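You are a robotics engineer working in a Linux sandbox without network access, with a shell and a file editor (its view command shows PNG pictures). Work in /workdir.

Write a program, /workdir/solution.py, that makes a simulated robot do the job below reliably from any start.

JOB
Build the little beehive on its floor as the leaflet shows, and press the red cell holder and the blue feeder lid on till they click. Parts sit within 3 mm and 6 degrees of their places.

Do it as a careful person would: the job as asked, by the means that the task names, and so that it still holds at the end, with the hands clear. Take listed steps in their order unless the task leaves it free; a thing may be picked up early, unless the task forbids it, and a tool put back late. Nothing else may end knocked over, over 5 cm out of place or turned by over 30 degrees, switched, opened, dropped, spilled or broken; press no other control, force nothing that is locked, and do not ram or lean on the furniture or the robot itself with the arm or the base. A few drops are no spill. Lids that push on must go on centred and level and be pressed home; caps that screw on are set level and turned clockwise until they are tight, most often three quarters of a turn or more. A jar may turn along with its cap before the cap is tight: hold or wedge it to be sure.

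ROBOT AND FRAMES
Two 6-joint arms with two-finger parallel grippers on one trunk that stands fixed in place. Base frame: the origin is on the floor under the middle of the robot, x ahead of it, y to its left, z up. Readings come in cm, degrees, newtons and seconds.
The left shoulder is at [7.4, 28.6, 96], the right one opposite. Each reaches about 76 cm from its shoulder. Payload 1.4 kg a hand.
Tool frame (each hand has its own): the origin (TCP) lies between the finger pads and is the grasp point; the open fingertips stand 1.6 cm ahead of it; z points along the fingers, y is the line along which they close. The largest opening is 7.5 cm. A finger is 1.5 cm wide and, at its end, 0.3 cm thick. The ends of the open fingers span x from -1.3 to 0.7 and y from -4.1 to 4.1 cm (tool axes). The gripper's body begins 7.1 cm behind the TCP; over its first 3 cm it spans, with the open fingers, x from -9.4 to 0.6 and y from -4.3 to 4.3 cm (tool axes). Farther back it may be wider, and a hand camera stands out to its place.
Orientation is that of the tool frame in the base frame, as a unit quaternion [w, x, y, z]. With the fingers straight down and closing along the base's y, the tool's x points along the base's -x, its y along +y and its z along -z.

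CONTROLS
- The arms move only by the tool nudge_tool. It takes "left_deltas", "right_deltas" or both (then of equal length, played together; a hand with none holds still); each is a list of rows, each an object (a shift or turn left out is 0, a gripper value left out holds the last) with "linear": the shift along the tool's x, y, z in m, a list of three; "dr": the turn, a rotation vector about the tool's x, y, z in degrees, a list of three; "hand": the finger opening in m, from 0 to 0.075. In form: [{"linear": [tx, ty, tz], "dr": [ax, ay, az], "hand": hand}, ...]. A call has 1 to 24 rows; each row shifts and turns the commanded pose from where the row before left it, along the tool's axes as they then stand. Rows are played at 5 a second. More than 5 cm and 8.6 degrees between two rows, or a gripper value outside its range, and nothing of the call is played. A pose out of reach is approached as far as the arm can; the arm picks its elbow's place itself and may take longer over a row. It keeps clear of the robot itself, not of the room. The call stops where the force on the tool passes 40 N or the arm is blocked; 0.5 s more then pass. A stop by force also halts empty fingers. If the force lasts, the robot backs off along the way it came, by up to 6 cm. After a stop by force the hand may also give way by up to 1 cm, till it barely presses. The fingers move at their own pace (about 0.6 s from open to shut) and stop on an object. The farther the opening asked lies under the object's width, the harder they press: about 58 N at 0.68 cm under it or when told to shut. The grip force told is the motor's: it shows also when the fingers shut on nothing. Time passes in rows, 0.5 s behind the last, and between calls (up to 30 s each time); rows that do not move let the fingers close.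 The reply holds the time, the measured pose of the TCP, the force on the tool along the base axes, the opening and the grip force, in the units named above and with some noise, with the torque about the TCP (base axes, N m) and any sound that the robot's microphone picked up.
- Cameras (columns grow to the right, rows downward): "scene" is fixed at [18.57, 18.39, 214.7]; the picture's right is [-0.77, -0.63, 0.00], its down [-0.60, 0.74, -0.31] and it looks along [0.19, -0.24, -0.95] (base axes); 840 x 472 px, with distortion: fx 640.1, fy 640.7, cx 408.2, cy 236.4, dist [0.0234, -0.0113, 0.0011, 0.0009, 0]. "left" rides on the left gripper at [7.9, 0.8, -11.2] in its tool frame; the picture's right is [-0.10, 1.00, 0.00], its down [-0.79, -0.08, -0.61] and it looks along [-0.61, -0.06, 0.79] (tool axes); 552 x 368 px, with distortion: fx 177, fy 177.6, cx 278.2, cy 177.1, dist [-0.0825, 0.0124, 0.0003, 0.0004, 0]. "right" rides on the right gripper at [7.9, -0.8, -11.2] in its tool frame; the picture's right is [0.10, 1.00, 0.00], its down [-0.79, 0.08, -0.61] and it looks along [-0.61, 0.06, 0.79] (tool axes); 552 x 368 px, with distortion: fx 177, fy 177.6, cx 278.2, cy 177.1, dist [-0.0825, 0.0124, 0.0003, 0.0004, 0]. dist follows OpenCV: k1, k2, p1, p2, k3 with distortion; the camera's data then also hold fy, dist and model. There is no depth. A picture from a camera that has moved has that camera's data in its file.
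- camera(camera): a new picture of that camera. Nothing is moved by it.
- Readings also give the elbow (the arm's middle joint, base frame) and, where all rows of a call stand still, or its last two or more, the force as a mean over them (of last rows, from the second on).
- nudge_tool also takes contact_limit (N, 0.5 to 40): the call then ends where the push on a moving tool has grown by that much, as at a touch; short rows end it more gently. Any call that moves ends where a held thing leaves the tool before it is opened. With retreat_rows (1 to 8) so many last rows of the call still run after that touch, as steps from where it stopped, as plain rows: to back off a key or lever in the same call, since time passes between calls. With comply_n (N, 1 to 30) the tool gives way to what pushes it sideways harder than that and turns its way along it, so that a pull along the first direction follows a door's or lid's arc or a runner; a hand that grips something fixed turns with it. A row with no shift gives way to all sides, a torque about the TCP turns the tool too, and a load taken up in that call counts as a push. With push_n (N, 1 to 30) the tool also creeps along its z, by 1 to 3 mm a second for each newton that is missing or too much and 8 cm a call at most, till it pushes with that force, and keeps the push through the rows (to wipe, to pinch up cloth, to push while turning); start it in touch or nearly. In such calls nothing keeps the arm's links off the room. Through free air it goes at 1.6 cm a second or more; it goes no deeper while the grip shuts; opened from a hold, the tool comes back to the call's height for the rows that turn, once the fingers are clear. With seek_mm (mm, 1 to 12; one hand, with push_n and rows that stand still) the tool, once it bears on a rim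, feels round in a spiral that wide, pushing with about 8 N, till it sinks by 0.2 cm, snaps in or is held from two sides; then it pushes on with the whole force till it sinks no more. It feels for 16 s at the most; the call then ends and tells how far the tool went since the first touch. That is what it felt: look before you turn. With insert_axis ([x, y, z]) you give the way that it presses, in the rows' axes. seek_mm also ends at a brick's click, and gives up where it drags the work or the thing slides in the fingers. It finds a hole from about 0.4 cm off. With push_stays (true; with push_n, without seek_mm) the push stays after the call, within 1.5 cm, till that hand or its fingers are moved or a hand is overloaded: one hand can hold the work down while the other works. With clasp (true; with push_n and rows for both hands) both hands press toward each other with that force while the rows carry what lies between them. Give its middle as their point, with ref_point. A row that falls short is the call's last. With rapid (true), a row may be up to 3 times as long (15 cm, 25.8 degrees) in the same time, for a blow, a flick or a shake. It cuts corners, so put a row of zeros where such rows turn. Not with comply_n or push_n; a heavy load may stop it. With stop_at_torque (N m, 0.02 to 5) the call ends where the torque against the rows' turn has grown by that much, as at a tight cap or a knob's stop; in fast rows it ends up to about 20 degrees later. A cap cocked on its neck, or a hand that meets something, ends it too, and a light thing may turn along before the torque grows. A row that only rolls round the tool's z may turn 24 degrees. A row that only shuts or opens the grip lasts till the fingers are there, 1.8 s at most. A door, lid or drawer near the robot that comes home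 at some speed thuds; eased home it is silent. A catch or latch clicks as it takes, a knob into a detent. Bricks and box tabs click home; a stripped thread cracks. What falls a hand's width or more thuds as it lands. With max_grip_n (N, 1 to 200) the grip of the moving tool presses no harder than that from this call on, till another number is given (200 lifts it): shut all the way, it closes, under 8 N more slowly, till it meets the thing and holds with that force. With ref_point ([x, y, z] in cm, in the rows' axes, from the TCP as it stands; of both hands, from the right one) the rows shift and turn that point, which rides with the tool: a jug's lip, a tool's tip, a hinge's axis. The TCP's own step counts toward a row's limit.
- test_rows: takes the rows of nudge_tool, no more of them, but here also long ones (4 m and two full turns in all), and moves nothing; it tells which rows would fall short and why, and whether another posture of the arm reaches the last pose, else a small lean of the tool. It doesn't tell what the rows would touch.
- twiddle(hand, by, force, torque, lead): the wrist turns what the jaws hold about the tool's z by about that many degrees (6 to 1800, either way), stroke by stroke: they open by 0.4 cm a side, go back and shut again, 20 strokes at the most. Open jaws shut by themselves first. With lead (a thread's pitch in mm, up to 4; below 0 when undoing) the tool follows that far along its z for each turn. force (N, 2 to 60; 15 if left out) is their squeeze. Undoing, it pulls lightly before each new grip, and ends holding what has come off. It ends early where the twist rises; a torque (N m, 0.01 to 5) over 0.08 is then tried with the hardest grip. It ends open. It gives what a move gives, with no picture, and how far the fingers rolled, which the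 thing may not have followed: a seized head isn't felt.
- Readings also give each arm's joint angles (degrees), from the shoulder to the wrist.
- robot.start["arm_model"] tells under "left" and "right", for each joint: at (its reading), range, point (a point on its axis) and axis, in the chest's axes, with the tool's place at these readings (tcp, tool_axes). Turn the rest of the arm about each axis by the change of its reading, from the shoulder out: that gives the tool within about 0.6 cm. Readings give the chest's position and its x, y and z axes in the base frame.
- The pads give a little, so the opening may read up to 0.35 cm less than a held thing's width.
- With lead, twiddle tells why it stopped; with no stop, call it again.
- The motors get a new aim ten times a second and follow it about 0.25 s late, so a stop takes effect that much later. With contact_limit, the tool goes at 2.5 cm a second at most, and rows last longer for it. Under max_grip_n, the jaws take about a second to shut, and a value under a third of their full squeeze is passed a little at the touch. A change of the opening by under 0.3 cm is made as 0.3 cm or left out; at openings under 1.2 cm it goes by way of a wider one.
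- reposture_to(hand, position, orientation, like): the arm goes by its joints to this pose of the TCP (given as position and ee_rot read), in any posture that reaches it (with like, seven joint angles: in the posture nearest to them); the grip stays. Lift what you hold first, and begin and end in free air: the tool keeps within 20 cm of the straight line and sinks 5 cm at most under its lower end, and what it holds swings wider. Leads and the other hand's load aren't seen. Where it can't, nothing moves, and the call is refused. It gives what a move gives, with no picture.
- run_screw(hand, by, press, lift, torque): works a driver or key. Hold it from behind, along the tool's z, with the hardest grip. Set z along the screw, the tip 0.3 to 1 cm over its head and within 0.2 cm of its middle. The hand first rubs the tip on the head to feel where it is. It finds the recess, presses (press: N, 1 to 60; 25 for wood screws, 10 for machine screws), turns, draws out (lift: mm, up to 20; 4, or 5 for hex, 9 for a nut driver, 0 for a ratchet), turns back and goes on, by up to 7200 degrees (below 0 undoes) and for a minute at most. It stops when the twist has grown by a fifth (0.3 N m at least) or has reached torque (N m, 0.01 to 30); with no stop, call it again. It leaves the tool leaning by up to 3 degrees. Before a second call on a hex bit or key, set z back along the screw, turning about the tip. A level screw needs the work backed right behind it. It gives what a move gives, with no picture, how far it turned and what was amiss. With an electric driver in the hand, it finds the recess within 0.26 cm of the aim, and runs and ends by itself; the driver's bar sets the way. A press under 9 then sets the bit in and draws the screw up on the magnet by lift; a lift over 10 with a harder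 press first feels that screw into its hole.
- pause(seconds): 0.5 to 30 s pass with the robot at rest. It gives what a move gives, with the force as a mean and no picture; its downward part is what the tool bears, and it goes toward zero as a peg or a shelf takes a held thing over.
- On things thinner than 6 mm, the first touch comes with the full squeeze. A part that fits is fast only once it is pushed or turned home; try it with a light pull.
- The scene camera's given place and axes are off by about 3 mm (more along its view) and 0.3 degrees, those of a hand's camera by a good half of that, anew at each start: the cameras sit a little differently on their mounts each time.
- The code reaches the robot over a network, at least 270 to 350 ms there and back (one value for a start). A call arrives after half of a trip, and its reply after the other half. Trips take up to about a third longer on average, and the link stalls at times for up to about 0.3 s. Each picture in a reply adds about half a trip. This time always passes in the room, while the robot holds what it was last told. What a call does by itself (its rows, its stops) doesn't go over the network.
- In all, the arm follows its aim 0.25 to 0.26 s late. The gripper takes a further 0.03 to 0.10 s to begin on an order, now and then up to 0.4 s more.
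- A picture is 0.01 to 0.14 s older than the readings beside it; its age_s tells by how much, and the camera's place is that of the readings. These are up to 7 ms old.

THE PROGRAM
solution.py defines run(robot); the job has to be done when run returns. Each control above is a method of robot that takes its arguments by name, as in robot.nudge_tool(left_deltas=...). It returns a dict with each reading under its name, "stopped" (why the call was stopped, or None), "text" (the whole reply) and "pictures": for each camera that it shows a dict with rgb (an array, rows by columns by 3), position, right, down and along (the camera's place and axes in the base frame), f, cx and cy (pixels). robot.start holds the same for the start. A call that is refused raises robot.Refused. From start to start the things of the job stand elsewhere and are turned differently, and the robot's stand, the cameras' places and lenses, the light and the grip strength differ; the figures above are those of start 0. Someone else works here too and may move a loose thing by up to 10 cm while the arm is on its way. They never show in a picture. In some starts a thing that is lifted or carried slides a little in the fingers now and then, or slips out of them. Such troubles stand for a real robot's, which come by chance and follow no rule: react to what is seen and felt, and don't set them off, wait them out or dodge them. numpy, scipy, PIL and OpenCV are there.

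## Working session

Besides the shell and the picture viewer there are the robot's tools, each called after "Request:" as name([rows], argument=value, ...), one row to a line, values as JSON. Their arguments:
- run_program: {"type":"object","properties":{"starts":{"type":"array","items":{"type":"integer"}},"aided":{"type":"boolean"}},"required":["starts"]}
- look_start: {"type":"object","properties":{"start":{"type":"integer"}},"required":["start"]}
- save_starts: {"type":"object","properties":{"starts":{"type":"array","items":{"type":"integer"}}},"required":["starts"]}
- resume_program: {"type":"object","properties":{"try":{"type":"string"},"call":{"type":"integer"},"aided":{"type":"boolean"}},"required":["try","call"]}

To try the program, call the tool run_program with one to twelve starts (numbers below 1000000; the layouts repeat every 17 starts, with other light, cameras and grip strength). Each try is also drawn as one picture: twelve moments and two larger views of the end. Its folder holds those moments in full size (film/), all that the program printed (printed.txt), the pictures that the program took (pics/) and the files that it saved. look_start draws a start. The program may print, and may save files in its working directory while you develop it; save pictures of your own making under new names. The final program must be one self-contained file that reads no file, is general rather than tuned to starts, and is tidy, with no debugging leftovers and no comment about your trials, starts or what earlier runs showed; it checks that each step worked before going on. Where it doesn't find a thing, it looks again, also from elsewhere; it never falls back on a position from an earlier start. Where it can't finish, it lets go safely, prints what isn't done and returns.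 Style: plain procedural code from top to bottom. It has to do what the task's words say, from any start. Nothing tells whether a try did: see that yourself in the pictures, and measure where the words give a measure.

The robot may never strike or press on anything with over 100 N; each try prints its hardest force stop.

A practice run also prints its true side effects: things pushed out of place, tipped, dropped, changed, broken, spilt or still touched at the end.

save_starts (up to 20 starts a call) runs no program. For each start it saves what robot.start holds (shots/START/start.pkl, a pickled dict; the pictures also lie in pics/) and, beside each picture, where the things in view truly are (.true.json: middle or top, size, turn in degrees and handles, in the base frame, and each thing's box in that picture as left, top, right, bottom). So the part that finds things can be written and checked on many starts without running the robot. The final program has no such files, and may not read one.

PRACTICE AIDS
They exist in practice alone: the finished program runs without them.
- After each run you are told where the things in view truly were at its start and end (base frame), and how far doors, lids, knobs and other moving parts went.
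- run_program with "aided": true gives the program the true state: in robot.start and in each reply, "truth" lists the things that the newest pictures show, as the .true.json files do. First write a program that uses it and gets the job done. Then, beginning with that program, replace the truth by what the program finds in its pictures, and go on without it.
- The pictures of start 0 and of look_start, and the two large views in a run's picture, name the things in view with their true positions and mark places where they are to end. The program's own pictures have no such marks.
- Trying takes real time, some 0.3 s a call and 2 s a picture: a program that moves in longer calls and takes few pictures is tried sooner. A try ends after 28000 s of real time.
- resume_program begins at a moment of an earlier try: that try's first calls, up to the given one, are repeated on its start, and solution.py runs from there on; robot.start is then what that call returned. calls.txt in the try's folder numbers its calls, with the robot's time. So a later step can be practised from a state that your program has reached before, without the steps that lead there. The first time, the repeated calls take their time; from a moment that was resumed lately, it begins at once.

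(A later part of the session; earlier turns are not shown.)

View /workdir/v/s.png

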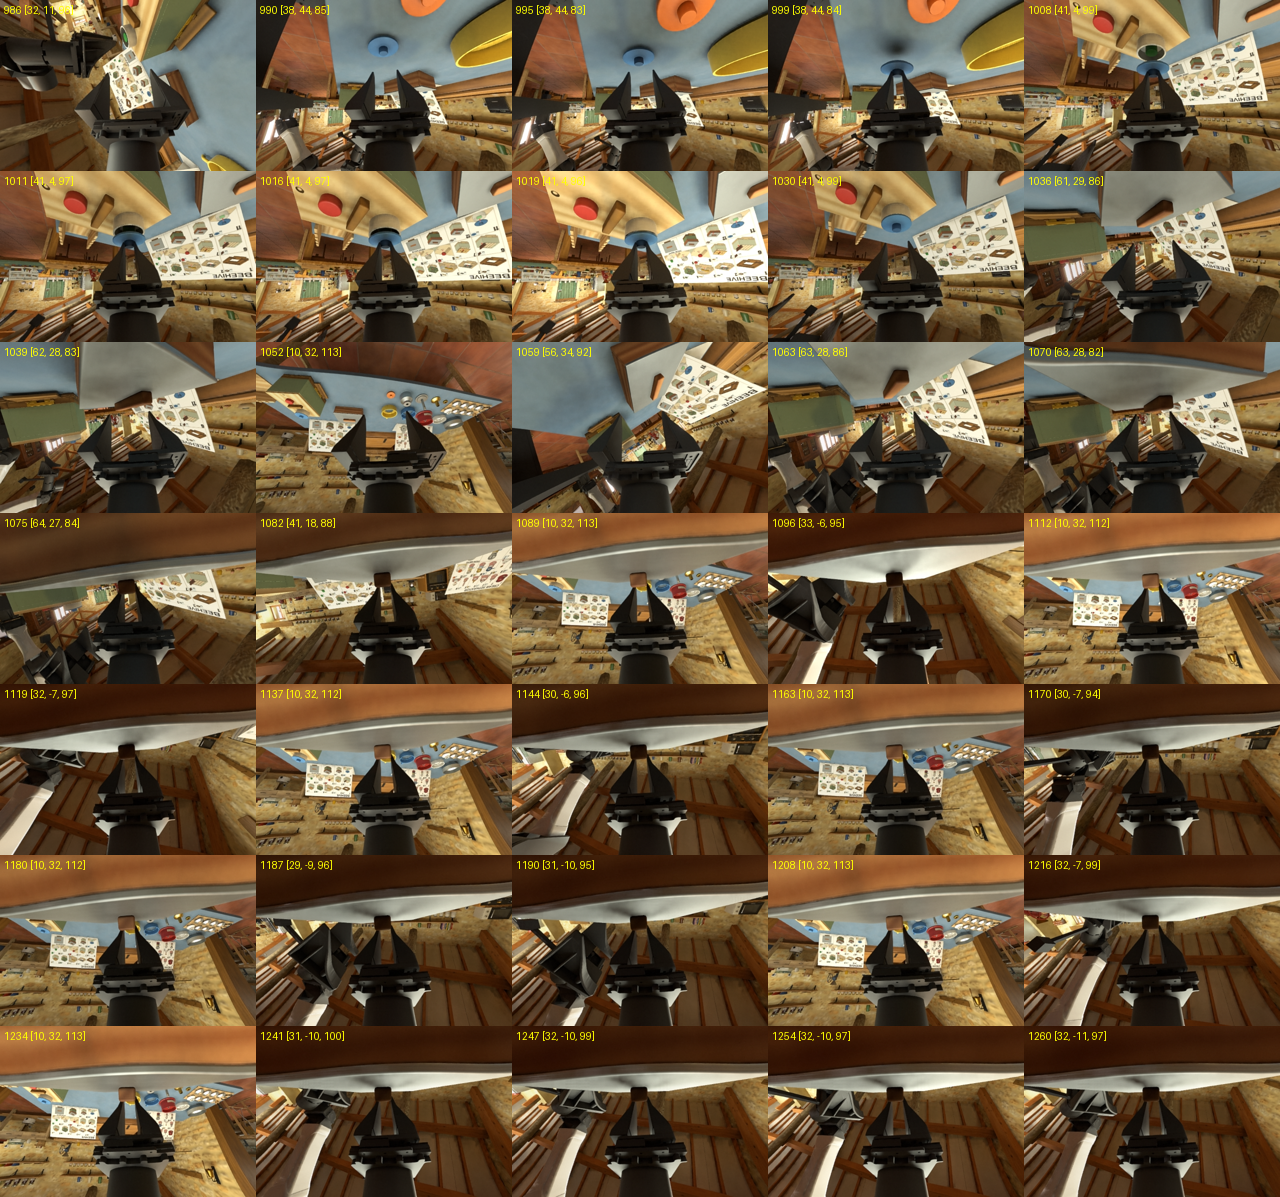

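```bash
cd /workdir && cat src/j_look.py; grep -n "roof" src/*.py | grep -v "^src/h_plan\|^src/k_job"; cat dev/hook.py dev/e12.py
```

```text
# ------------------------------------------------------------------------------------------------------------ looking

ERROR_SPREAD = np.array([0.5, 0.7, 0.7, 1.5, 1.5, 1.5, 0.3, 0.3, 0.3])
HAND_SPREAD = np.array([0.5, 0.5, 0.5, 1.2, 1.2, 1.2])
SURVEY = [(15, -32, 110, 78, 0, 0), (-22, -10, 92, 80, 0, 0), (-25, 22, 55, 84, 0, 0), (10, 10, 70, 82, 0, 0)]
SURE = {"leaflet": 0.2, "roof": 0.42, "crown": 0.3, "floor": 0.22, "stand": 0.3, "box": 0.35,
        "grille": 0.45, "dish": 0.42, "lid": 0.45, "block": 0.4, "holder": 0.45, "cup": 0.45,
        **dict.fromkeys(IN_STAND, 0.36)}
STEADY, PLAIN, DOUBTFUL = 0.71, 0.62, 0.42      # of the evidence that a thing is where it is believed to be
WELL_AIMED, BADLY_AIMED = 0.77, 0.6             # of the edges that fit in a hand's view
FARTHEST = 75.0                                 # ahead of the robot, at which a part can still be fetched
UNSURE = set()                                  # parts that may have tipped over or come to lie on something


def take_views(robot, cameras):
    return [make_view(camera, robot.camera(camera=camera)["pictures"][camera]) for camera in cameras]


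def learn_error(hand):
    """Makes the arm's error explain where the hand has been seen to be."""
    arm, seen = ARMS[hand], where(hand)
    for _ in range(2):
        tool = true_tool(hand, arm["joints"])
        miss = (step_between(tool, seen).reshape(2, 3) @ tool[:3, :3].T).ravel()
        rates = np.c_[jacobian(hand, arm["joints"] + arm["error"][:6]), np.eye(6)[:, :3]] * ERROR_SPREAD
        arm["error"] = arm["error"] + ERROR_SPREAD * np.linalg.lstsq(rates, miss, rcond=None)[0]
    arm["seen_at"] = arm["joints"]


def fit_views(views, spreads, boldness=1):
    """Fits the hands, the things on the table and, within these spreads, the things that are in doubt."""
    hands = sorted((hand for hand in HANDS if any(hand in view["camera"] for view in views)), key=held_by)
    names, doubts = others_than("leaflet"), {}
    spreads = {name: spread * boldness for name, spread in spreads.items()}
    for hand in hands:
        arm = ARMS[hand]
        moved = 99 if arm["seen_at"] is None else np.abs(arm["joints"] - arm["seen_at"]).max()
        doubts[hand] = HAND_SPREAD * min((0.2 + moved / 30) * boldness, 1)
        for name in set(spreads) & set(held_by(hand)):
            lock_on([view for view in views if hand in view["camera"]], family(name), name, spreads[name])
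        for share in (1, 0.3) if moved > 15 else (1,):
            lock_on(views, names, hand, doubts[hand] * share)
    for name in spreads:
        lock_on(views, family(name), name, spreads[name])
    free = {name: table_spread(name, 0.15, 0.7) for name in names if WORLD[name]["parent"] is None}
    free.update({view["camera"]: np.full(6, 0.2) for view in views if "scene" in view["camera"]}, **doubts)
    free.update(spreads)
    fit = refine(views, names, free, {name: WORLD[name]["pose"] for name in free})
    for hand in hands:
        learn_error(hand)
    return fit


def colour_seen(views, name):
    """How many of the points inside a thing the views should show, and in what share of them its colour shows."""
    points, matches = carried(where(name), SOLIDS[name]), []
    for view in views:
        pixels, inside = project(view, points)
        hiding = [other for other in things() if other != name]
        inside &= ~robot_hides(view["camera"], points) & ~things_hide(view["camera"], points, hiding)
        matches += list(shares_of(view, values_at(view["soft"], pixels[inside])) @ paint_of(name))
    return len(matches), np.sum(matches) / max(1, len(matches))


def evidence(views, fit, name):
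    """How well edges and colours bear out a thing's pose, from 0 to 1. What hardly shows isn't doubted."""
    counts, shares = np.transpose([fit[member] for member in family(name)])
    count, colour = colour_seen(views, name) if name not in BUILT + ["floor"] * bool(BUILT) else (0, 0.0)
    by_colour = max(0.25, counts.sum() / 400 - 0.1) + (1.5 * count * colour + 6) / (count + 12)
    return min((counts @ shares + 10) / (counts.sum() + 14), by_colour)


def find_swing(views, name):
    """Searches how far a held part has swung about the line between the pads, and puts it so if that fits clearly
    better. Returns the angle."""
    hand, now, spread, swings = holder_of(name), where(name), slip_spread(name, 1), []
    pads = where(hand) @ shifted(z=0.9)
    for angle in range(-50, 51, 5):
        put(name, pads @ turned(y=angle) @ inverse(pads) @ now, hand)
        lock_on(views, family(name), name, spread, 40)
        fit = refine(views, family(name), {name: spread}, {name: WORLD[name]["pose"]})
        by_chance = (angle != 0) * (0.03 + 1.2 / np.sqrt(fit[name][0] + 1))
        swings.append((evidence(views, fit, name) - by_chance, angle, where(name)))
    _, angle, frame = max(swings, key=lambda swing: swing[0])
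    put(name, frame if angle else now, hand)
    return angle


def look(robot, cameras, spreads):
    """Takes pictures and fits them, with wider spreads where needed. Makes sure that the things in doubt are there, and
    returns the least evidence of that."""
    views, before, fits = take_views(robot, cameras), (dict(WORLD), dict(ARMS)), []
    for boldness in (1, 2.5, 5):
        for state, start in zip((WORLD, ARMS), before):
            state.update({name: dict(entry) for name, entry in start.items()})
        fit = fit_views(views, spreads, boldness)
        scores = {name: evidence(views, fit, name) for name in spreads}
        fits.append((sum(scores.values()) - 0.02 * boldness, scores, dict(WORLD), dict(ARMS)))
        if min(scores.values()) > PLAIN:
            break
    _, scores, world, arms = max(fits, key=lambda entry: entry[0])
    WORLD.update(world)
    for hand in HANDS:
        ARMS[hand] = before[1][hand]
        ARMS[hand].update(arms[hand])
    for name in filter(holder_of, spreads):
        if scores[name] < STEADY and find_swing(views, name):
            raise Trouble(f"the {name} has swung in the fingers")
    if min(scores.values()) < DOUBTFUL:
        raise Trouble(f"the {min(scores, key=scores.get)} isn't where it was expected")
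    return min(scores.values())


def find_in_place(views, name):
    """Looks whether a part that has been lost is in a slot of the stand or on its seat; a frame may hang there by one
    lug. Returns whether it is."""
    last = where(name)
    places = [("stand", slot) for slot in IN_STAND.values()] * (name in IN_STAND)
    places += [(PARTS[name]["carrier"], PARTS[name]["seat"])] * (name == ORDER[len(BUILT)])
    places = [(carrier, where(carrier) @ place) for carrier, place in places if carrier in things()]
    taken = [where(other)[:3, 3] for other in others_than(name) if other in IN_STAND]
    best = 0.72, last, "nowhere"
    for (carrier, place), angle in itertools.product(places, range(-36, 37, 12) if name in IN_STAND else [0]):
        if length((place - last)[:2, 3]) < 8 and all(length(other - place[:3, 3]) > 1 for other in taken):
            lug, spread = shifted(0, -5.7 * np.sign(angle), 6.7), seat_spread(name, 2 if angle else 1)
            put(name, place @ lug @ turned(x=angle) @ inverse(lug), carrier)
            lock_on(views, [name], name, spread)
            fit = refine(views, [name], {name: spread}, {name: WORLD[name]["pose"]})
            score = (fit[name][0] > 30) * evidence(views, fit, name) - 0.04 * bool(angle)
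            best = max(best, (score, where(name), carrier), key=lambda entry: entry[0])
    put(name, *best[1:])
    return name in things()


def find(views, name, within=None):
    """Searches the views for a thing that stands on the table, or for one that has strayed within some distance and may
    lie anyhow. Keeps it where it fits best, if that is well enough."""
    if name in PARTS and find_in_place(views, name):
        return 1.0
    last = where(name)
    if within is None:
        score, frame = search(views, name, RESTS[name][0])
    else:
        near = length((CELLS - last[:3, 3])[:, :2]) < within + size_of(name) / 2
        area = GROUND["ours"] & near & (CELLS[:, 0] < FARTHEST)
        found = [search(views, name, rest, area=area, askew=askew) for rest in RESTS[name] for askew in (False, True)]
        found.append(search(views, name, shifted(*-last[:2, 3]) @ last, [(*last[:2, 3], 0, 0)], area, True))
        score, frame = max(found, key=lambda pair: pair[0])
    put(name, *((frame, None) if score > SURE[name] else (last, "nowhere")))
    return score


def settle_turn(views, name):
    """Turns a thing round that looks nearly the same after half a turn, if it fits clearly better that way."""
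    now = where(name)
    kept, other = (search(views, name, RESTS[name][0], [(*now[:2, 3], yaw_of(now) + turn, 0)]) for turn in (0, 180))
    put(name, other[1] if other[0] > 1.05 * kept[0] + 0.01 else now)


def take_posture(robot, posture):
    for hand in HANDS:
        mirror = [1 if hand == "left" else -1, 1, 1, 1, 1, 1]
        travel(robot, hand, np.array(posture, float) * mirror, None if held_by(hand) else 7.5)


def find_bearings(robot):
    """Finds the table and the large things with the scene camera alone, with the arms now here and now there, and then
    how the cameras sit on the hands."""
    for name in SURE:
        put(name, np.eye(4), "nowhere")
    for name, members in COMES_WITH.items():
        for member, place in members.items():
            put(member, place, name)
    for posture in SURVEY:
        take_posture(robot, posture)
        views = take_views(robot, ["scene"])
        if not TABLE_TINT:
            learn_table_tint(views[0])
        map_ground(views[0])
        for name in 2 * missing_things():
            if name not in SMALL and name not in things():
                find(views, name)
        if set(missing_things()) <= set(SMALL):
            break
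    take_posture(robot, SURVEY[0])
    for hand, view in zip(HANDS, take_views(robot, HANDS)):
        camera = view["camera"]
        refine([view], [hand], {camera: np.array([0.15, 0.15, 0.2, 0.17, 0.17, 0.17])}, {camera: WORLD[camera]["pose"]})
        learn_table_tint(view)


def take_aim(view, hand):
    """Finds how a hand points from the things that its camera shows; by their colours first where that is unknown or
    their edges fit badly. Returns the share of the edges that fit."""
    names, start, aims = [name for name in others_than("leaflet") if hand not in lineage(name)], where(hand), []
    for attempt in range(4):
        put(hand, start)
        if attempt or ARMS[hand]["seen_at"] is None:
            aim_by_colour(view, hand)
        for share in (1, 0.3):
            lock_on([view], names, hand, HAND_SPREAD * share)
        aims.append((overall(refine([view], names, {hand: HAND_SPREAD * 0.3}, {hand: where(hand)})), where(hand)))
        if aims[-1][0] > WELL_AIMED:
            break
    share, frame = max(aims, key=lambda aim: aim[0])
    put(hand, frame)
    return share


def missing_things():
    return [name for name in SURE if WORLD[name]["parent"] == "nowhere"]


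def was_seen(name):
    return where(name)[2, 3] > TABLE / 2


def free_parts():
    """The parts that lie by themselves, with nothing in or on them."""
    return [name for name in PARTS if WORLD[name]["parent"] is None and family(name) == [name]]


def check_top(fit):
    """Where a part from the crown board on plainly isn't on its carrier any more, it and those after it are to be built
    again. What it carried has strayed too, unless the lid holds it together."""
    for name in BUILT[ORDER.index("crown"):]:
        if name in fit and fit[name][0] > 100 and fit[name][1] < 0.5 and fit[PARTS[name]["carrier"]][1] > 0.7:
            for member in [name] if "lid" in family(name) and name == "dish" else family(name):
                forget(member)
            del BUILT[BUILT.index(name):]
            return


def survey(robot):
    """Checks what is on the table and searches for what is missing, from one posture after another till all is found.
    At first all parts stand on the table; one that is missed later has strayed."""
    first = not GROUND["ours"].any()
    if len(TABLE_TINT) < 3:
        find_bearings(robot)
    for count, posture in enumerate(SURVEY):
        take_posture(robot, posture)
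        views = take_views(robot, ["scene", *HANDS])
        aimed = views[:1] + [view for hand, view in zip(HANDS, views[1:]) if take_aim(view, hand) > BADLY_AIMED]
        for name in filter(holder_of, things()):
            find_swing(views, name)
        fit = fit_views(views, {name: slip_spread(name, 2) for name in filter(holder_of, things())})
        for name in [name for name in fit if WORLD[name]["parent"] is None and evidence(aimed, fit, name) < DOUBTFUL]:
            forget(name)
        check_top(fit)
        for view in aimed:
            map_ground(view)
        for name in missing_things():
            strayed = not first and name in PARTS and was_seen(name) and not (name == "floor" and BUILT)
            UNSURE.update([name] * bool(strayed))
            find(aimed, name, 50 if strayed else None)
        GROUND["ours"] |= known_cells(others_than("leaflet"))
        for name in {"floor", "crown"} & set(filter(is_standing, free_parts())):
            settle_turn(aimed, name)
        if count >= first and set(SURE if first else PARTS) <= set(things()):
            return


def inspect(robot, name):
    """Looks closely, from two sides, at how a part lies that may have strayed."""
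    for hand in HANDS:
        travel(robot, hand, plan_watch(other_hand(hand), name, 0), 7.5)
    views = take_views(robot, HANDS)
    forget(name)
    fit_views(views, {})
    find(views, name, 8)
    if name not in things():
        raise Trouble(f"the {name} isn't where it was expected")


def slip_spread(name, scale):
    """The spread of a held part, in its own axes: it can shift and turn between the pads, and little across them."""
    across = np.abs(WORLD[name]["pose"][1, :3])
    spread = np.r_[0.25 - 0.19 * across, 0.8 + 1.7 * across] * scale
    spread[5] *= 1e-3 if PARTS[name]["round"] else 1
    return spread


def seat_spread(name, scale):
    return np.array([0.15, 0.15, 0.15, 1.5, 1.5, 1e-3 if PARTS[name]["round"] else 1.5]) * scale


def carrier_spreads(name, scale):
    """The spreads of a thing that carries another, and of what it stands on the table with."""
    base = lineage(name)[-1]
    spreads = {base: table_spread(base, 0.3 * scale, 2 * scale)}
    if name != base:
        spreads[name] = seat_spread(name, 0.5) * (1, 1, 0.1, 0.1, 0.1, 0.3)
    return spreads


def rest_spreads(name, scale):
    """The spreads of a thing at rest, and of what carries it."""
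    if WORLD[name]["parent"] is None:
        return {name: table_spread(name, 0.5 * scale, 4 * scale)}
    return {**carrier_spreads(WORLD[name]["parent"], scale), name: seat_spread(name, scale)}
src/f_parts.py:9:ORDER = ["grille", "block", "box", *FRAMES, "dummy", "crown", "holder", "dish", "cup", "lid", "roof"]
src/f_parts.py:37:    "roof": make_shape([(-9.83, 9.83, -7.4, 7.4, 0.05, 6.0), (-10.02, 10.02, -7.58, 7.58, 6.0, 6.15),
src/f_parts.py:101:    "roof": make_part(2, 3.0, [(x, 0, 6.45, 0, 2.0) for x in (0.5, 2)], "box", (0, 0, 8.55), [make_rim(1.45)], 5.3)}
src/g_find.py:12:         "crown": ["pine"], "holder": ["red"], "dish": ["grey"], "cup": ["green"], "lid": ["blue"], "roof": ["grey"],
src/j_look.py:8:SURE = {"leaflet": 0.2, "roof": 0.42, "crown": 0.3, "floor": 0.22, "stand": 0.3, "box": 0.35,


# ---- development hooks
import pickle, time, copy, traceback
np.set_printoptions(precision=2, suppress=True, linewidth=200)
LOG = []; DEV = {'truth': {}, 'call': 0, 'pics': [], 't': 0, 'cpu': time.process_time(), 'max': 4, 'n': 0}
_TN={'hive floor':'floor','floor grille':'grille','entrance block':'block','brood box':'box','dummy board':'dummy','crown board':'crown','feeder dish':'dish','feeder cup':'cup','hive roof':'roof','queen cell holder':'holder','feeder lid':'lid','frame stand':'stand'}
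_txt = open('trace.txt', 'w')
def say(*a):
    print(f"[{DEV['call']} {DEV['t']:.0f}s]", *a, file=_txt, flush=True)
_STD = ('t:', 'left_', 'right_', 'chest ', 'left joints', 'right joints')
class Spy:
    def __init__(s, r): s.r = r; s.start = r.start; s.Refused = r.Refused
    def __getattr__(s, k):
        def f(**kw):
            DEV['call'] += 1
            try: r = getattr(s.r, k)(**kw)
            except s.Refused as e: say('REFUSED', k, e); raise
            if r.get('truth'): DEV['truth'] = r['truth']
            if k == 'camera':
                c = kw['camera']; DEV['pics'].append((DEV['call'], c, {a: b for a, b in r['pictures'][c].items() if a != 'rgb'}))
            elif k == 'test_rows':
                if 'short' in r['text'] and any('short' in a for a in r): say('TEST', r['text'][:400])
            else:
                DEV['t'] = r.get('t', DEV['t']); DEV['reply'] = r
                LOG.append(('call', DEV['call'], k, {a: b for a, b in r.items() if a not in ('text', 'pictures', 'truth')}, {h: ARMS[h]['command'] for h in HANDS}))
                if r['stopped']: say('STOPPED', k, r['stopped'])
                for l in r['text'].split('\n'):
                    if l.strip() and not l.startswith(_STD) and 'stops so far' not in l: say('TEXT', l[:300])
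            return r
        return f
def _state(): return copy.deepcopy((WORLD, ARMS, TABLE_TINT, BUILT))
def _wrap(name, after):
    f = globals()[name]
    def g(*a, **k):
        r = f(*a, **k); after(r, *a, **k); return r
    globals()[name] = g
_fit_views = fit_views
def fit_views(views, spreads, bold=1):
    s0 = _state(); t = time.process_time(); fit = _fit_views(views, spreads, bold); t = time.process_time() - t
    LOG.append(('look', DEV['call'], DEV['pics'][-len(views):], s0, _state(), spreads, fit, DEV['truth'], bold))
    out = f'look{"" if bold == 1 else " BOLD" + str(bold)} {t:.1f}s all {overall(fit):.2f}'
    for h in HANDS:
        d = step_between(s0[0][h]['pose'], where(h))
        if np.abs(d).max() > 1e-6: out += f' {h[0]}:{length(d[:3]):.2f},{length(d[3:]):.1f}'
    for n in spreads:
        d = step_between(s0[0][n]['pose'], WORLD[n]['pose']); c = colour_seen(views, n)
        out += f' | {n} n{fit[n][0]} s{fit[n][1]:.2f} c{c[1]:.2f} e{evidence(views, fit, n):.2f} d{length(d[:3]):.2f},{length(d[3:]):.1f}'
        if n in PARTS and PARTS[n]['carrier'] in things() and n not in BUILT:
            e = step_between(nearest_turn(n, seat_of(n)) @ shifted(*PARTS[n]['rims'][-1]['key']), where(n) @ shifted(*PARTS[n]['rims'][-1]['key']))
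            if length(e[:2]) < 3: out += f' MISS {e}'
    say(out); return fit
_creep = creep
def creep(robot, hand, change, free=True, run_up=False):
    b = copy.deepcopy(ARMS[hand]); r = _creep(robot, hand, change, free, run_up); c = ARMS[hand]
    LOG.append(('creep', DEV['call'], hand, change, b, copy.deepcopy(c), free, run_up))
    J = jacobian(hand, b['joints'])[:3]
    say('   creep', hand[0], 'RU' * run_up, 'ask', J @ change, 'got', J @ (c['joints'] - b['joints']), 'dq', change, 'err', c['joints'] - b['joints'] - change); return r
_wrap('find', lambda r, v, n, *a: say('find', n, len(v), f'{r:.2f}', WORLD[n]['parent'], where(n)[:3, 3], f'{yaw_of(where(n)):.0f} tilt {tilt_of(where(n)):.0f}'))
_wrap('plan_grasp', lambda r, n, *a, **k: say('plan', n, r and (r['hand'], f"{r['cost']:.1f} pitch {180 - tilt_of(r['grasp']):.0f} open {r['opening']} {r['slant']}")))
_wrap('find_swing', lambda r, v, n: say('swing', n, r))
_wrap('take_aim', lambda r, v, h: say('aim', h, f'{r:.2f}'))
_wrap('choose_site', lambda r: say('site', r[0][:3, 3], yaw_of(r[0]), r[1]))
_wrap('travel', lambda r, ro, h, g, *a, **k: say('travel', h, np.round(g), 'err', ARMS[h]['joints'] - g))
_wrap('set_grip', lambda r, ro, h, o, *a, **k: say('grip', h, o, ARMS[h]['opening'], DEV['reply'][h + '_grasp_force']))
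_wrap('bear_down', lambda r, ro, h, f: say('bear', f, r[h + '_contact_force'], where(h)[:3, 3]))
_wrap('poise', lambda r, ro, n, rim, o: say(f'poised {n} miss {miss_at_rim(n, rim, o):.3f} h {height_over(n, rim):.2f}'))
_wrap('survey', lambda r, *a, **k: LOG.append(('ground', DEV['call'], copy.deepcopy(GROUND), _state())))
_wrap('stay_put', lambda r, ro, h, re: say('RESYNC', h))
def _done(tag):
    def f(r, ro, n=None, *a, **k):
        say(f'=== {tag} {n} {r}')
        if tag == 'build_in': pickle.dump(LOG, open('log.pkl', 'wb'))
    return f
for _n in ('pick', 'pass_rim', 'press_home', 'set_down', 'build_in'): _wrap(_n, _done(_n))
class _Abort(BaseException): pass
_print = print
def print(*a, **k):
    if a and a[0] == 'Setback:' and not isinstance(a[1], Trouble): say('EXCEPTION', ''.join(traceback.format_exception(a[1]))); DEV['n'] += 1
    _print(*a, **k)
def _trouble(self, *a):
    Exception.__init__(self, *a); say('TROUBLE', *a); DEV['n'] += 1
Trouble.__init__ = _trouble
_back_off = back_off
def back_off(robot):
    if DEV['n'] > DEV['max']: raise _Abort()
    pickle.dump(LOG, open('log.pkl', 'wb'))
    _back_off(robot)
_run = run
def run(robot):
    try: _run(Spy(robot))
    except _Abort: print('aborted')
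    except Exception: say(traceback.format_exc()); print(traceback.format_exc()[-600:])
    pickle.dump(LOG, open('log.pkl', 'wb')); print('built', len(BUILT), 'cpu', round(time.process_time() - DEV['cpu']))
DEV['max'] = 30
```

```bash
cd /workdir && sed -n 1,140p src/f_parts.py | cut -c1-160; ls -d runs/*_start{15,32,49,8,25,42,117} 2>/dev/null
```

```text
# -------------------------------------------------------------------------------------------------------------- parts
# The hive's x runs along its long side, and its entrance faces -y.

TABLE = 74.0
FRAMES = ["frame 1", "frame 2", "frame 3", "frame 4"]
SMALL = ["grille", "block", "holder", "dish", "cup", "lid"]
ORDER = ["grille", "block", "box", *FRAMES, "dummy", "crown", "holder", "dish", "cup", "lid", "roof"]

SHAPES = {
    "floor": make_shape(
        mirrored((7.7, 8.9, 5.3, 6.5, 0, 0.4), "xy") + mirrored((4.2, 8.9, -6.5, 6.5, 0.4, 0.8), "x")
        + mirrored((-4.2, 4.2, 2.7, 6.5, 0.4, 0.8), "y") + mirrored((4.95, 8.9, -6.5, 6.5, 0.8, 1.4), "x")
        + mirrored((-4.95, 4.95, 3.45, 6.5, 0.8, 1.4), "y") + mirrored((7.5, 8.9, -6.5, 6.5, 1.4, 3.0), "x")
        + mirrored((3.55, 7.5, -6.5, -5.5, 1.4, 3.0), "x") + mirrored((6.75, 7.35, 4.75, 5.35, 1.4, 3.9), "xy")
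        + mirrored((2.6, 3.4, -5.25, -5.0, 1.4, 1.7), "x") + mirrored((2.6, 3.4, -6.9, -6.65, 1.4, 1.7), "x")
        + [(-7.5, 7.5, 5.5, 6.5, 1.4, 3.0), (-5.5, 5.5, -9.5, -6.5, 1.0, 1.4)]),
    "grille": make_shape([(-4.8, 4.8, -3.3, 3.3, 0, 0.4), (-2, 2, -0.55, 0.55, 0.4, 1.6)]),
    "block": make_shape([(-3.4, 3.4, -0.6, 0.6, 0.7, 1.55)] + mirrored((1.07, 3.4, -0.6, 0.6, 0, 0.7), "x")),
    "box": make_shape(
        mirrored((7.5, 8.9, -6.5, 6.5, 0, 9), "x") + mirrored((-7.5, 7.5, 5.5, 6.5, 0, 8), "y")
        + mirrored((-7.5, 7.5, 6.1, 6.5, 8, 9), "y") + mirrored((0.9, 2.1, 5.5, 6.1, 8, 9), "xy")
        + mirrored((3.9, 5.1, 5.5, 6.1, 8, 9), "xy") + mirrored((6.9, 7.5, 5.5, 6.1, 8, 9), "xy"),
        [(x, 0, 0, 0.25, 9, 9.75) for x in (-8.2, 8.2)]),
    **dict.fromkeys(FRAMES, make_shape(
        [(-0.8, 0.8, -6, 6, 6.7, 7.6), (-0.6, 0.6, -4.4, 4.4, 0, 0.65), (-0.3, 0.3, -4.4, 4.4, 0.65, 6.7)]
        + mirrored((-0.6, 0.6, 4.4, 5, 0, 6.7), "y"))),
    "dummy": make_shape([(-0.8, 0.8, -6, 6, 6.7, 7.6), (-0.5, 0.5, -5, 5, 0, 6.7)]),
    "crown": make_shape([(-8.9, 8.9, -6.5, 6.5, 0, 0.8), (0.6, 1.9, -3.1, 3.1, 0.8, 2.4)],
                        holes=[(-4.2, 0, 1.14, 0.8), (4.8, 0, 0.94, 0.8), (-8.2, 0, 0.35, 0.8), (8.2, 0, 0.35, 0.8)]),
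    "holder": make_shape(tubes=[(0, 0, 0, 0.78, 0, 0.68), (0, 0, 0, 1.36, 0.68, 1.95)]),
    "dish": make_shape(tubes=[(0, 0, 0, 1.0, 0, 0.6), (0, 0, 0, 3.0, 0.6, 0.9), (0, 0, 2.67, 3.0, 0.9, 3.0),
                              (0, 0, 0, 0.65, 0.9, 2.3)]),
    "cup": make_shape(tubes=[(0, 0, 0, 1.22, 0, 1.87)]),
    "lid": make_shape(tubes=[(0, 0, 0, 2.6, 0, 0.4), (0, 0, 0, 2.97, 0.38, 0.67), (0, 0, 0, 0.85, 0.67, 1.8)]),
    "roof": make_shape([(-9.83, 9.83, -7.4, 7.4, 0.05, 6.0), (-10.02, 10.02, -7.58, 7.58, 6.0, 6.15),
                        (-4.38, 4.38, -0.99, 0.99, 6.15, 7.75)]),
    "stand": make_shape(
        [(-8.5, 8.5, -6.3, 6.3, 0, 0.6)] + mirrored((-8.5, 8.5, 5.4, 6.3, 0.6, 7.9), "y")
        + mirrored((1.1, 2.3, 5.4, 6.3, 7.9, 8.2), "xy") + mirrored((4.5, 5.7, 5.4, 6.3, 7.9, 8.2), "xy")
        + mirrored((7.9, 8.5, 5.4, 6.3, 7.9, 8.2), "xy")),
    "leaflet": make_shape([(-21, 21, 0, 14, 0, 0.1)], spacing=0.8),
    "sheet": make_shape([(-21, 21, 0, 29.7, 0, 0.2)], spacing=0.8)}
IN_STAND = {name: shifted(x, 0, 1.2) for name, x in zip(FRAMES + ["dummy"], (-6.8, -3.4, 3.4, 6.8, 0))}
COMES_WITH = {"stand": IN_STAND, "leaflet": {"sheet": shifted(z=0.8) @ turned(x=59)}}


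def finger_outline(opening):
    """Points along the edges at which a hand's camera sees its own fingers against the room."""
    knots = np.array([(-4.4, 0.09, -3.4), (-1.58, -0.05, 0.02), (-0.35, -0.03, 1.49), (0.65, 0.03, 1.6),
                      (0.65, 0.24, 1.6), (0.6, 0.75, -1.08), (0.72, 2.0, -4.39)]) + (0, opening / 2, 0)
    lines = [np.linspace(knots[i], knots[i + 1], 15) * (1, side, 1) for i in (0, 1, 2, 4, 5) for side in (-1, 1)]
    return {"points": np.vstack([(line[1:] + line[:-1]) / 2 for line in lines]), "tubes": [],
            "along": unit(np.vstack([np.diff(line, axis=0) for line in lines]))}


OUTLINES = {**SHAPES, **dict.fromkeys(HANDS, finger_outline(7.5))}


def make_rim(height, key=0.0, play=(0.09, 0.09), roomy=True, depth=0.12):
    """An edge that a part can catch on, at a height above its seat. key: the height, in the part, of what has to fit.
    play: how far off it may be in x and y. roomy: whether there is room for a run-up above the edge. depth: how far
    under the edge the part is safely in."""
    return {"height": height, "key": key * UP, "play": np.array(play), "roomy": roomy, "depth": depth}


def grasp_at(x, y, z, heading, pitch):
    """The tool's pose with its fingertips down to this place."""
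    return tool_pose((x, y, z + 0.5 * abs(np.sin(np.radians(pitch)))), heading, pitch) @ shifted(-0.15, 0, -1.6)


def make_part(fold, weight, holds, carrier=None, seat=(0, 0, 0), rims=(make_rim(0),), lift=0.0, clicks=False):
    """fold: in how many turns the part looks the same. weight: in newtons. holds: where the fingertips take it, as
    (x, y, z, heading, width). lift: from how high it has to come straight down."""
    grasps = [(grasp_at(*hold, pitch), width, ((pitch - 10) / 20 if clicks else pitch / 55) ** 2 + 3 * (width > 6.5))
              for *hold, width in holds for pitch in np.arange(-30, 61, 7.5)]
    return {"turns": np.array([turned(z=360 * i / fold) for i in range(fold)]), "round": fold > 2, "weight": weight,
            **{column: np.array(values) for column, values in zip(("grasps", "widths", "costs"), zip(*grasps))},
            "carrier": carrier, "seat": shifted(*seat), "rims": rims, "lift": max(lift, rims[0]["height"]),
            "clicks": clicks}


PARTS = {
    "floor": make_part(1, 2.0, [(x, -0.4, 1.75, heading, 1.4) for x in (-8.2, 8.2) for heading in (-90, 90)]
                       + [(0, 6, 1.75, heading, 1.0) for heading in (0, 180)]),
    "grille": make_part(2, 0.3, [(0, 0, 0.65, 0, 1.1)], "floor", (0, 0, 0.85), [make_rim(0.55)], 3.1),
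    "block": make_part(2, 0.1, [(0, 0, 0.4, 0, 1.2), (0, 0, 0.4, 90, 6.8)], "floor", (0, -5.95, 1.4),
                       [make_rim(1.6, play=(0.09, 0.13)), make_rim(0.4, play=(0.3, 0.09), roomy=False)]),
    "box": make_part(2, 2.6, [(side * 8.2, 0, 6.8, 90, 1.4) for side in (-1, 1)]
                     + [(0, side * 6, 6.3, 0, 1.0) for side in (-1, 1)], "floor", (0, 0, 3), [make_rim(0.9)]),
    **{name: make_part(2, 0.5, [(0, 0, 6.65, 90, 1.6)], "box", (x, 0, 1.3),
                       [make_rim(6.7, play=(0.35, 0.22), roomy=False, depth=0.45), make_rim(1.0, key=6.7)], 8.3)
       for name, x in zip(FRAMES + ["dummy"], (-6, -3, 0, 3, 6))},
    "crown": make_part(1, 1.2, [(1.25, 0, 1.05, heading, 1.3) for heading in (-90, 90)], "box", (0, 0, 9.05),
                       [make_rim(0.75)]),
    "holder": make_part(24, 0.1, [(0, 0, 1.05, 0, 2.8)], "crown", (4.8, 0, 0.14), [make_rim(0.66)], 2.4, clicks=True),
    "dish": make_part(24, 0.3, [(0, 0, 1.3, 0, 6.0)], "crown", (-4.2, 0, 0.2), [make_rim(0.6)], 2.2),
    "cup": make_part(24, 0.1, [(0, 0, 0.7, 0, 2.5)], "dish", (0, 0, 0.85), [make_rim(1.45)], 2.1),
    "lid": make_part(24, 0.2, [(0, 0, 0.9, 0, 1.7)], "dish", (0, 0, 2.6), [make_rim(0.4)], clicks=True),
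    "roof": make_part(2, 3.0, [(x, 0, 6.45, 0, 2.0) for x in (0.5, 2)], "box", (0, 0, 8.55), [make_rim(1.45)], 5.3)}
RESTS = {name: [shifted(z=TABLE)] for name in SHAPES}       # how a thing can lie on the table; upright first
TIPPED_GRASP = 7.0                                          # the cost of a grasp that is meant for a tipped part


def allow_tipping(name, turns, holds):
    """Adds the rests after these turns, the first of them on the side, and grasps for the part as it lies there. The
    holds are (x, y, z, heading, pitch, width) in the axes of the table, from the part's origin."""
    part = PARTS[name]
    RESTS[name] += [shifted(z=TABLE - carried(turn, SHAPES[name]["points"])[:, 2].min()) @ turn for turn in turns]
    for *hold, width in holds:
        part.update(grasps=np.vstack([part["grasps"], [inverse(turns[0]) @ grasp_at(*hold)]]),
                    widths=np.r_[part["widths"], width], costs=np.r_[part["costs"], TIPPED_GRASP])


def holds_across(height, depth, width):
    """Holds that shut across a tipped part at this height, so that it can be stood up by pitching the hand."""
    return [(height, 0, -depth, heading, pitch, width) for heading in (0, 180) for pitch in (-40, 0, 50)]


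for thin in IN_STAND:
    allow_tipping(thin, [turned(y=88)],
                  [(7.15, side * 5.75, -0.35, side * 90, pitch, 0.9) for side in (-1, 1) for pitch in (0, -25)])
allow_tipping("block", [turned(y=90) @ turned(z=90), turned(y=180)],
              holds_across(0.7, 0.15, 6.8) + holds_across(1.0, 0.15, 6.8)
              + [(0.78, y, -0.15, heading, pitch, 1.55) for y, heading, pitch in corners((-2, 2), (-90, 90), (0, 30))])
allow_tipping("holder", [turned(y=90), turned(y=180)], holds_across(1.2, 0.6, 2.8))
allow_tipping("dish", [turned(y=90), turned(y=180)], holds_across(1.6, 0.8, 6.0))
allow_tipping("cup", [turned(y=90)], holds_across(0.98, 0.55, 2.5))
BUILT = []


def size_of(name):
    return length(SHAPES[name]["high"] - SHAPES[name]["low"])


def is_round(name):
    return name in PARTS and PARTS[name]["round"]


runs/005_start8
runs/008_start15
runs/008_start8
runs/014_start15
runs/014_start8
runs/015_start15
runs/020_start25
runs/020_start32
runs/023_start117
runs/025_start49
runs/026_start42
runs/026_start49
```

```bash
cd /workdir && for r in 026_start49 026_start42; do echo "#### $r"; awk '/=== build_in lid/{f=1} f' runs/$r/trace.txt | grep -v "creep\|plan roof None\|aim \|travel" | cut -c1-170 | uniq -f2 | head -60; done
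```

```text
#### 026_start49
[811 1581s] === build_in lid None
[811 1581s] plan roof ('left', '17.0 pitch 52 open 7.4 45')
[814 1589s] look 0.5s all 0.75 l:0.44,0.8 | roof n388 s0.81 c0.72 e0.81 d0.07,0.2
[817 1594s] look 0.3s all 0.70 l:0.07,0.2 | roof n365 s0.72 c0.80 e0.72 d0.03,0.1
[819 1600s] grip left 0 0.0 40.9
[820 1601s] grip left 7.4 7.45 0.0
[820 1601s] TROUBLE the fingers missed the roof
[821 1603s] bear 0 [-3.0, 0.2, 0.1] [66.02 13.84 83.26]
[824 1609s] bear 0 [0.0, 0.4, -0.1] [49.82 -6.04 96.33]
[831 1620s] look 1.8s all 0.81 l:0.09,0.1 r:0.15,0.2
[831 1620s] find roof 3 0.96 None [67.16 14.22 74.  ] 91 tilt 0
[837 1640s] look 0.8s all 0.83 l:0.47,0.7 r:0.71,0.9
[837 1640s] find roof 2 0.54 None [67.2  14.16 74.  ] 91 tilt 0
[837 1640s] plan roof ('left', '14.3 pitch 52 open 6.4 30')
[840 1647s] look 0.4s all 0.78 l:0.34,0.1 | roof n257 s0.76 c0.68 e0.76 d0.13,0.0
[845 1657s] look 0.3s all 0.77 l:0.16,0.3 | roof n296 s0.68 c0.79 e0.68 d0.03,0.3
[847 1662s] grip left 0 1.95 59.7
[849 1665s] look 0.4s all 0.80 l:0.23,0.3 | roof n241 s0.73 c0.84 e0.73 d0.60,1.2
[849 1665s] === pick roof None
[858 1687s] look 1.3s all 0.83 l:0.54,0.6 r:0.24,0.5 | roof n533 s0.82 c0.39 e0.82 d0.02,0.1 MISS [ 0.52  0.03  8.03  1.37  0.5  -0.47] | floor n53 s0.94 c0.50 e0.85 d0.0
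[864 1698s] look 0.9s all 0.83 l:0.12,0.7 r:0.05,0.1 | roof n620 s0.81 c0.46 e0.81 d0.02,0.1 MISS [ 0.05 -0.2   4.71 -1.69 -0.49  0.44] | floor n51 s0.94 c0.68 e0.87 d0.0
[870 1709s] look 0.9s all 0.83 l:0.21,0.3 r:0.03,0.0 | roof n579 s0.80 c0.52 e0.80 d0.02,0.1 MISS [ 0.02  0.41  2.4   0.21 -0.31  0.4 ] | floor n52 s0.75 c0.39 e0.92 d0.0
[874 1721s] poised roof miss 1.228 h 0.65
[876 1721s] look 1.0s all 0.81 l:0.14,0.1 r:0.04,0.2 | roof n566 s0.79 c0.56 e0.79 d0.01,0.0 MISS [-0.25 -0.09  2.12 -1.24  0.29  0.23] | floor n50 s0.72 c0.70 e0.90 d0.0
[880 1734s] poised roof miss 3.736 h 0.67
[882 1734s] look 0.9s all 0.81 l:0.07,0.1 r:0.07,0.1 | roof n553 s0.78 c0.54 e0.77 d0.01,0.1 MISS [-0.25  0.34  2.16 -0.44  0.36 -0.33] | floor n51 s0.82 c0.63 e0.91 d0.0
[886 1746s] poised roof miss 2.900 h 0.59
[888 1746s] look 0.9s all 0.81 l:0.07,0.2 r:0.08,0.2 | roof n548 s0.80 c0.56 e0.80 d0.00,0.1 MISS [-0.26  0.18  1.98 -0.93  0.45 -0.28] | floor n54 s0.76 c0.55 e0.85 d0.0
[891 1750s] look 0.9s all 0.77 l:0.06,0.2 r:0.09,0.2 | roof n568 s0.78 c0.59 e0.77 d0.01,0.1 MISS [-0.16  0.34  1.33 -1.53  0.16  0.71] | floor n53 s0.70 c0.34 e0.77 d0.0
[894 1754s] look 0.9s all 0.78 l:0.03,0.1 r:0.05,0.1 | roof n559 s0.77 c0.60 e0.77 d0.01,0.2 MISS [-0.3   0.31  1.31 -1.46  0.43  0.16] | floor n53 s0.72 c0.39 e0.85 d0.1
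[898 1761s] look 1.0s all 0.84 l:0.08,0.2 r:0.11,0.4 | roof n551 s0.80 c0.52 e0.79 d0.02,0.2 MISS [-0.13  0.09  2.13  0.19  0.07 -0.77] | floor n52 s0.94 c0.56 e0.94 d0.0
[901 1771s] poised roof miss 0.384 h 0.53
[903 1771s] look 0.9s all 0.85 l:0.04,0.1 r:0.05,0.1 | roof n568 s0.81 c0.52 e0.81 d0.02,0.1 MISS [-0.05  0.06  1.99  0.54 -0.04  0.11] | floor n47 s0.91 c0.55 e0.95 d0.0
[906 1775s] look 1.0s all 0.78 l:0.10,0.1 r:0.10,0.2 | roof n575 s0.79 c0.57 e0.79 d0.01,0.1 MISS [ 0.03 -0.05  1.17 -0.27 -0.54  0.8 ] | floor n53 s0.87 c0.50 e0.81 d0.0
[906 1775s] === pass_rim roof None
[911 1787s] grip left 4.15 4.15 0.0
[915 1792s] look 0.9s all 0.80 l:0.14,0.4 r:0.08,0.2 | floor n51 s0.84 c0.64 e0.86 d0.08,1.0 | box n49 s0.98 c0.91 e0.86 d0.01,0.1 | roof n554 s0.86 c0.61 e0.85 d0.22,1.5
[915 1792s] === build_in roof None
#### 026_start42
[821 1644s] === build_in lid None
[821 1644s] plan roof ('left', '16.8 pitch 60 open 6.866666666666667 37')
[824 1653s] look 0.3s all 0.71 l:0.96,0.9 | roof n396 s0.72 c0.71 e0.72 d0.01,0.1
[827 1658s] look 0.2s all 0.81 l:0.10,0.3 | roof n402 s0.81 c0.71 e0.81 d0.00,0.0
[829 1664s] grip left 0 0.0 39.8
[830 1665s] grip left 6.866666666666667 6.88 0.0
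[830 1665s] TROUBLE the fingers missed the roof
[831 1667s] bear 0 [-0.3, 0.5, 0.4] [66.38 23.64 82.92]
[835 1676s] bear 0 [-2.2, -1.6, -0.8] [46.03  0.03 96.65]
[842 1688s] look 1.7s all 0.89 l:0.68,0.5 r:0.40,0.4
[849 1706s] look 0.7s all 0.88 l:0.37,1.4 r:0.77,1.1
[849 1706s] find roof 2 0.48 None [67.26 24.45 74.  ] 78 tilt 0
[849 1706s] plan roof ('left', '16.5 pitch 60 open 6.4 30')
[856 1726s] look 0.3s all 0.68 l:0.99,1.5 | roof n379 s0.69 c0.72 e0.69 d0.01,0.1
[861 1735s] look 0.2s all 0.57 l:0.10,0.1 | roof n378 s0.58 c0.71 e0.58 d0.01,0.0
[861 1735s] look BOLD2.5 0.3s all 0.68 l:0.13,2.6 | roof n382 s0.69 c0.72 e0.69 d0.01,0.1
[864 1743s] grip left 0 0.0 44.2
[865 1745s] grip left 6.4 6.44 0.0
[865 1745s] TROUBLE the fingers missed the roof
[866 1747s] bear 0 [-1.1, 0.3, 0.0] [66.73 23.8  82.89]
[869 1753s] bear 0 [0.4, -0.5, 0.7] [ 21.07 -34.06 105.61]
[874 1759s] look 1.7s all 0.91 l:0.33,0.2 r:0.22,0.2
[881 1777s] look 0.7s all 0.86 l:0.63,0.9 r:0.67,1.1
[881 1777s] find roof 2 0.65 None [67.44 24.67 74.  ] 73 tilt 0
[881 1777s] plan roof ('left', '15.9 pitch 60 open 6.866666666666667 37')
[888 1797s] look 0.3s all 0.69 l:0.53,0.8 | roof n396 s0.70 c0.73 e0.70 d0.02,0.1
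[891 1802s] look 0.2s all 0.78 l:0.16,0.6 | roof n401 s0.78 c0.72 e0.78 d0.00,0.0
[894 1810s] grip left 0 0.0 41.6
[895 1811s] grip left 6.866666666666667 6.89 0.1
[895 1811s] TROUBLE the fingers missed the roof
[896 1813s] bear 0 [2.3, -0.8, 0.4] [66.96 24.71 83.12]
[900 1822s] bear 0 [0.1, 0.9, -0.9] [ 20.96 -34.39 105.69]
[905 1828s] look 1.5s all 0.82 l:0.50,0.5 r:0.13,0.2
[912 1846s] look 0.7s all 0.88 l:0.77,0.6 r:0.72,1.0
[912 1846s] find roof 2 0.78 None [68.42 24.9  74.  ] 64 tilt 0
[912 1846s] plan roof ('left', '14.6 pitch 60 open 6.4 30')
[919 1866s] look 0.3s all 0.75 l:0.57,1.0 | roof n382 s0.76 c0.74 e0.76 d0.01,0.0
[922 1871s] look 0.2s all 0.72 l:0.08,0.1 | roof n393 s0.73 c0.73 e0.73 d0.01,0.1
[924 1877s] grip left 0 0.0 44.7
[925 1879s] grip left 6.4 6.35 0.1
[925 1879s] TROUBLE the fingers missed the roof
[926 1880s] bear 0 [1.6, 0.0, -0.3] [68.02 24.61 83.22]
[930 1889s] bear 0 [-0.1, 0.3, -0.7] [ 20.91 -34.41 105.68]
[935 1895s] look 1.7s all 0.82 l:0.36,0.4 r:0.06,0.1
[942 1913s] look 0.7s all 0.89 l:0.42,0.7 r:0.75,1.1
[942 1913s] find roof 2 0.78 None [68.59 25.42 74.  ] 54 tilt 0
[942 1913s] plan roof ('left', '13.2 pitch 52 open 6.4 30')
[949 1933s] look 0.4s all 0.81 l:0.77,0.8 | roof n414 s0.82 c0.75 e0.82 d0.00,0.0
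[951 1936s] look 0.2s all 0.76 l:0.15,0.5 | roof n407 s0.77 c0.75 e0.76 d0.01,0.0
[954 1943s] grip left 0 1.94 58.1
[956 1946s] look 0.2s all 0.71 | roof n274 s0.72 c0.65 e0.72 d0.67,0.5
[956 1946s] === pick roof None
[963 1966s] look 1.5s all 0.81 l:0.65,1.0 r:0.26,0.9 | roof n596 s0.78 c0.60 e0.77 d0.25,0.1 MISS [-0.91 -0.    7.39 -1.34  1.22  0.91] | floor n61 s0.85 c0.35 e0.88 d0.1
[966 1971s] look 1.1s all 0.79 l:0.12,0.1 r:0.06,0.1 | roof n592 s0.75 c0.64 e0.75 d0.01,0.0 MISS [-0.03 -0.01  4.57 -0.65  0.42 -0.02] | floor n32 s0.81 c0.28 e0.85 d0.0
[970 1978s] look 1.2s all 0.77 l:0.02,0.2 r:0.15,0.1 | roof n632 s0.74 c0.66 e0.74 d0.01,0.0 MISS [-0.13 -0.1   2.16 -0.24  0.45  0.16] | floor n33 s0.88 c0.44 e0.75 d0.0
[974 1992s] poised roof miss 1.145 h 0.50
[976 1992s] look 1.1s all 0.76 l:0.04,0.1 r:0.05,0.1 | roof n635 s0.74 c0.68 e0.74 d0.01,0.1 MISS [ 0.03 -0.    1.94 -0.3   0.12 -0.1 ] | floor n31 s0.74 c0.17 e0.75 d0.0
[980 2005s] poised roof miss 2.008 h 0.52
[982 2005s] look 1.1s all 0.75 l:0.01,0.1 r:0.02,0.1 | roof n635 s0.72 c0.68 e0.72 d0.00,0.0 MISS [-0.06 -0.06  1.97 -0.47  0.3  -0.11] | floor n30 s0.73 c0.23 e0.75 d0.0
[986 2018s] poised roof miss 1.143 h 0.71
```

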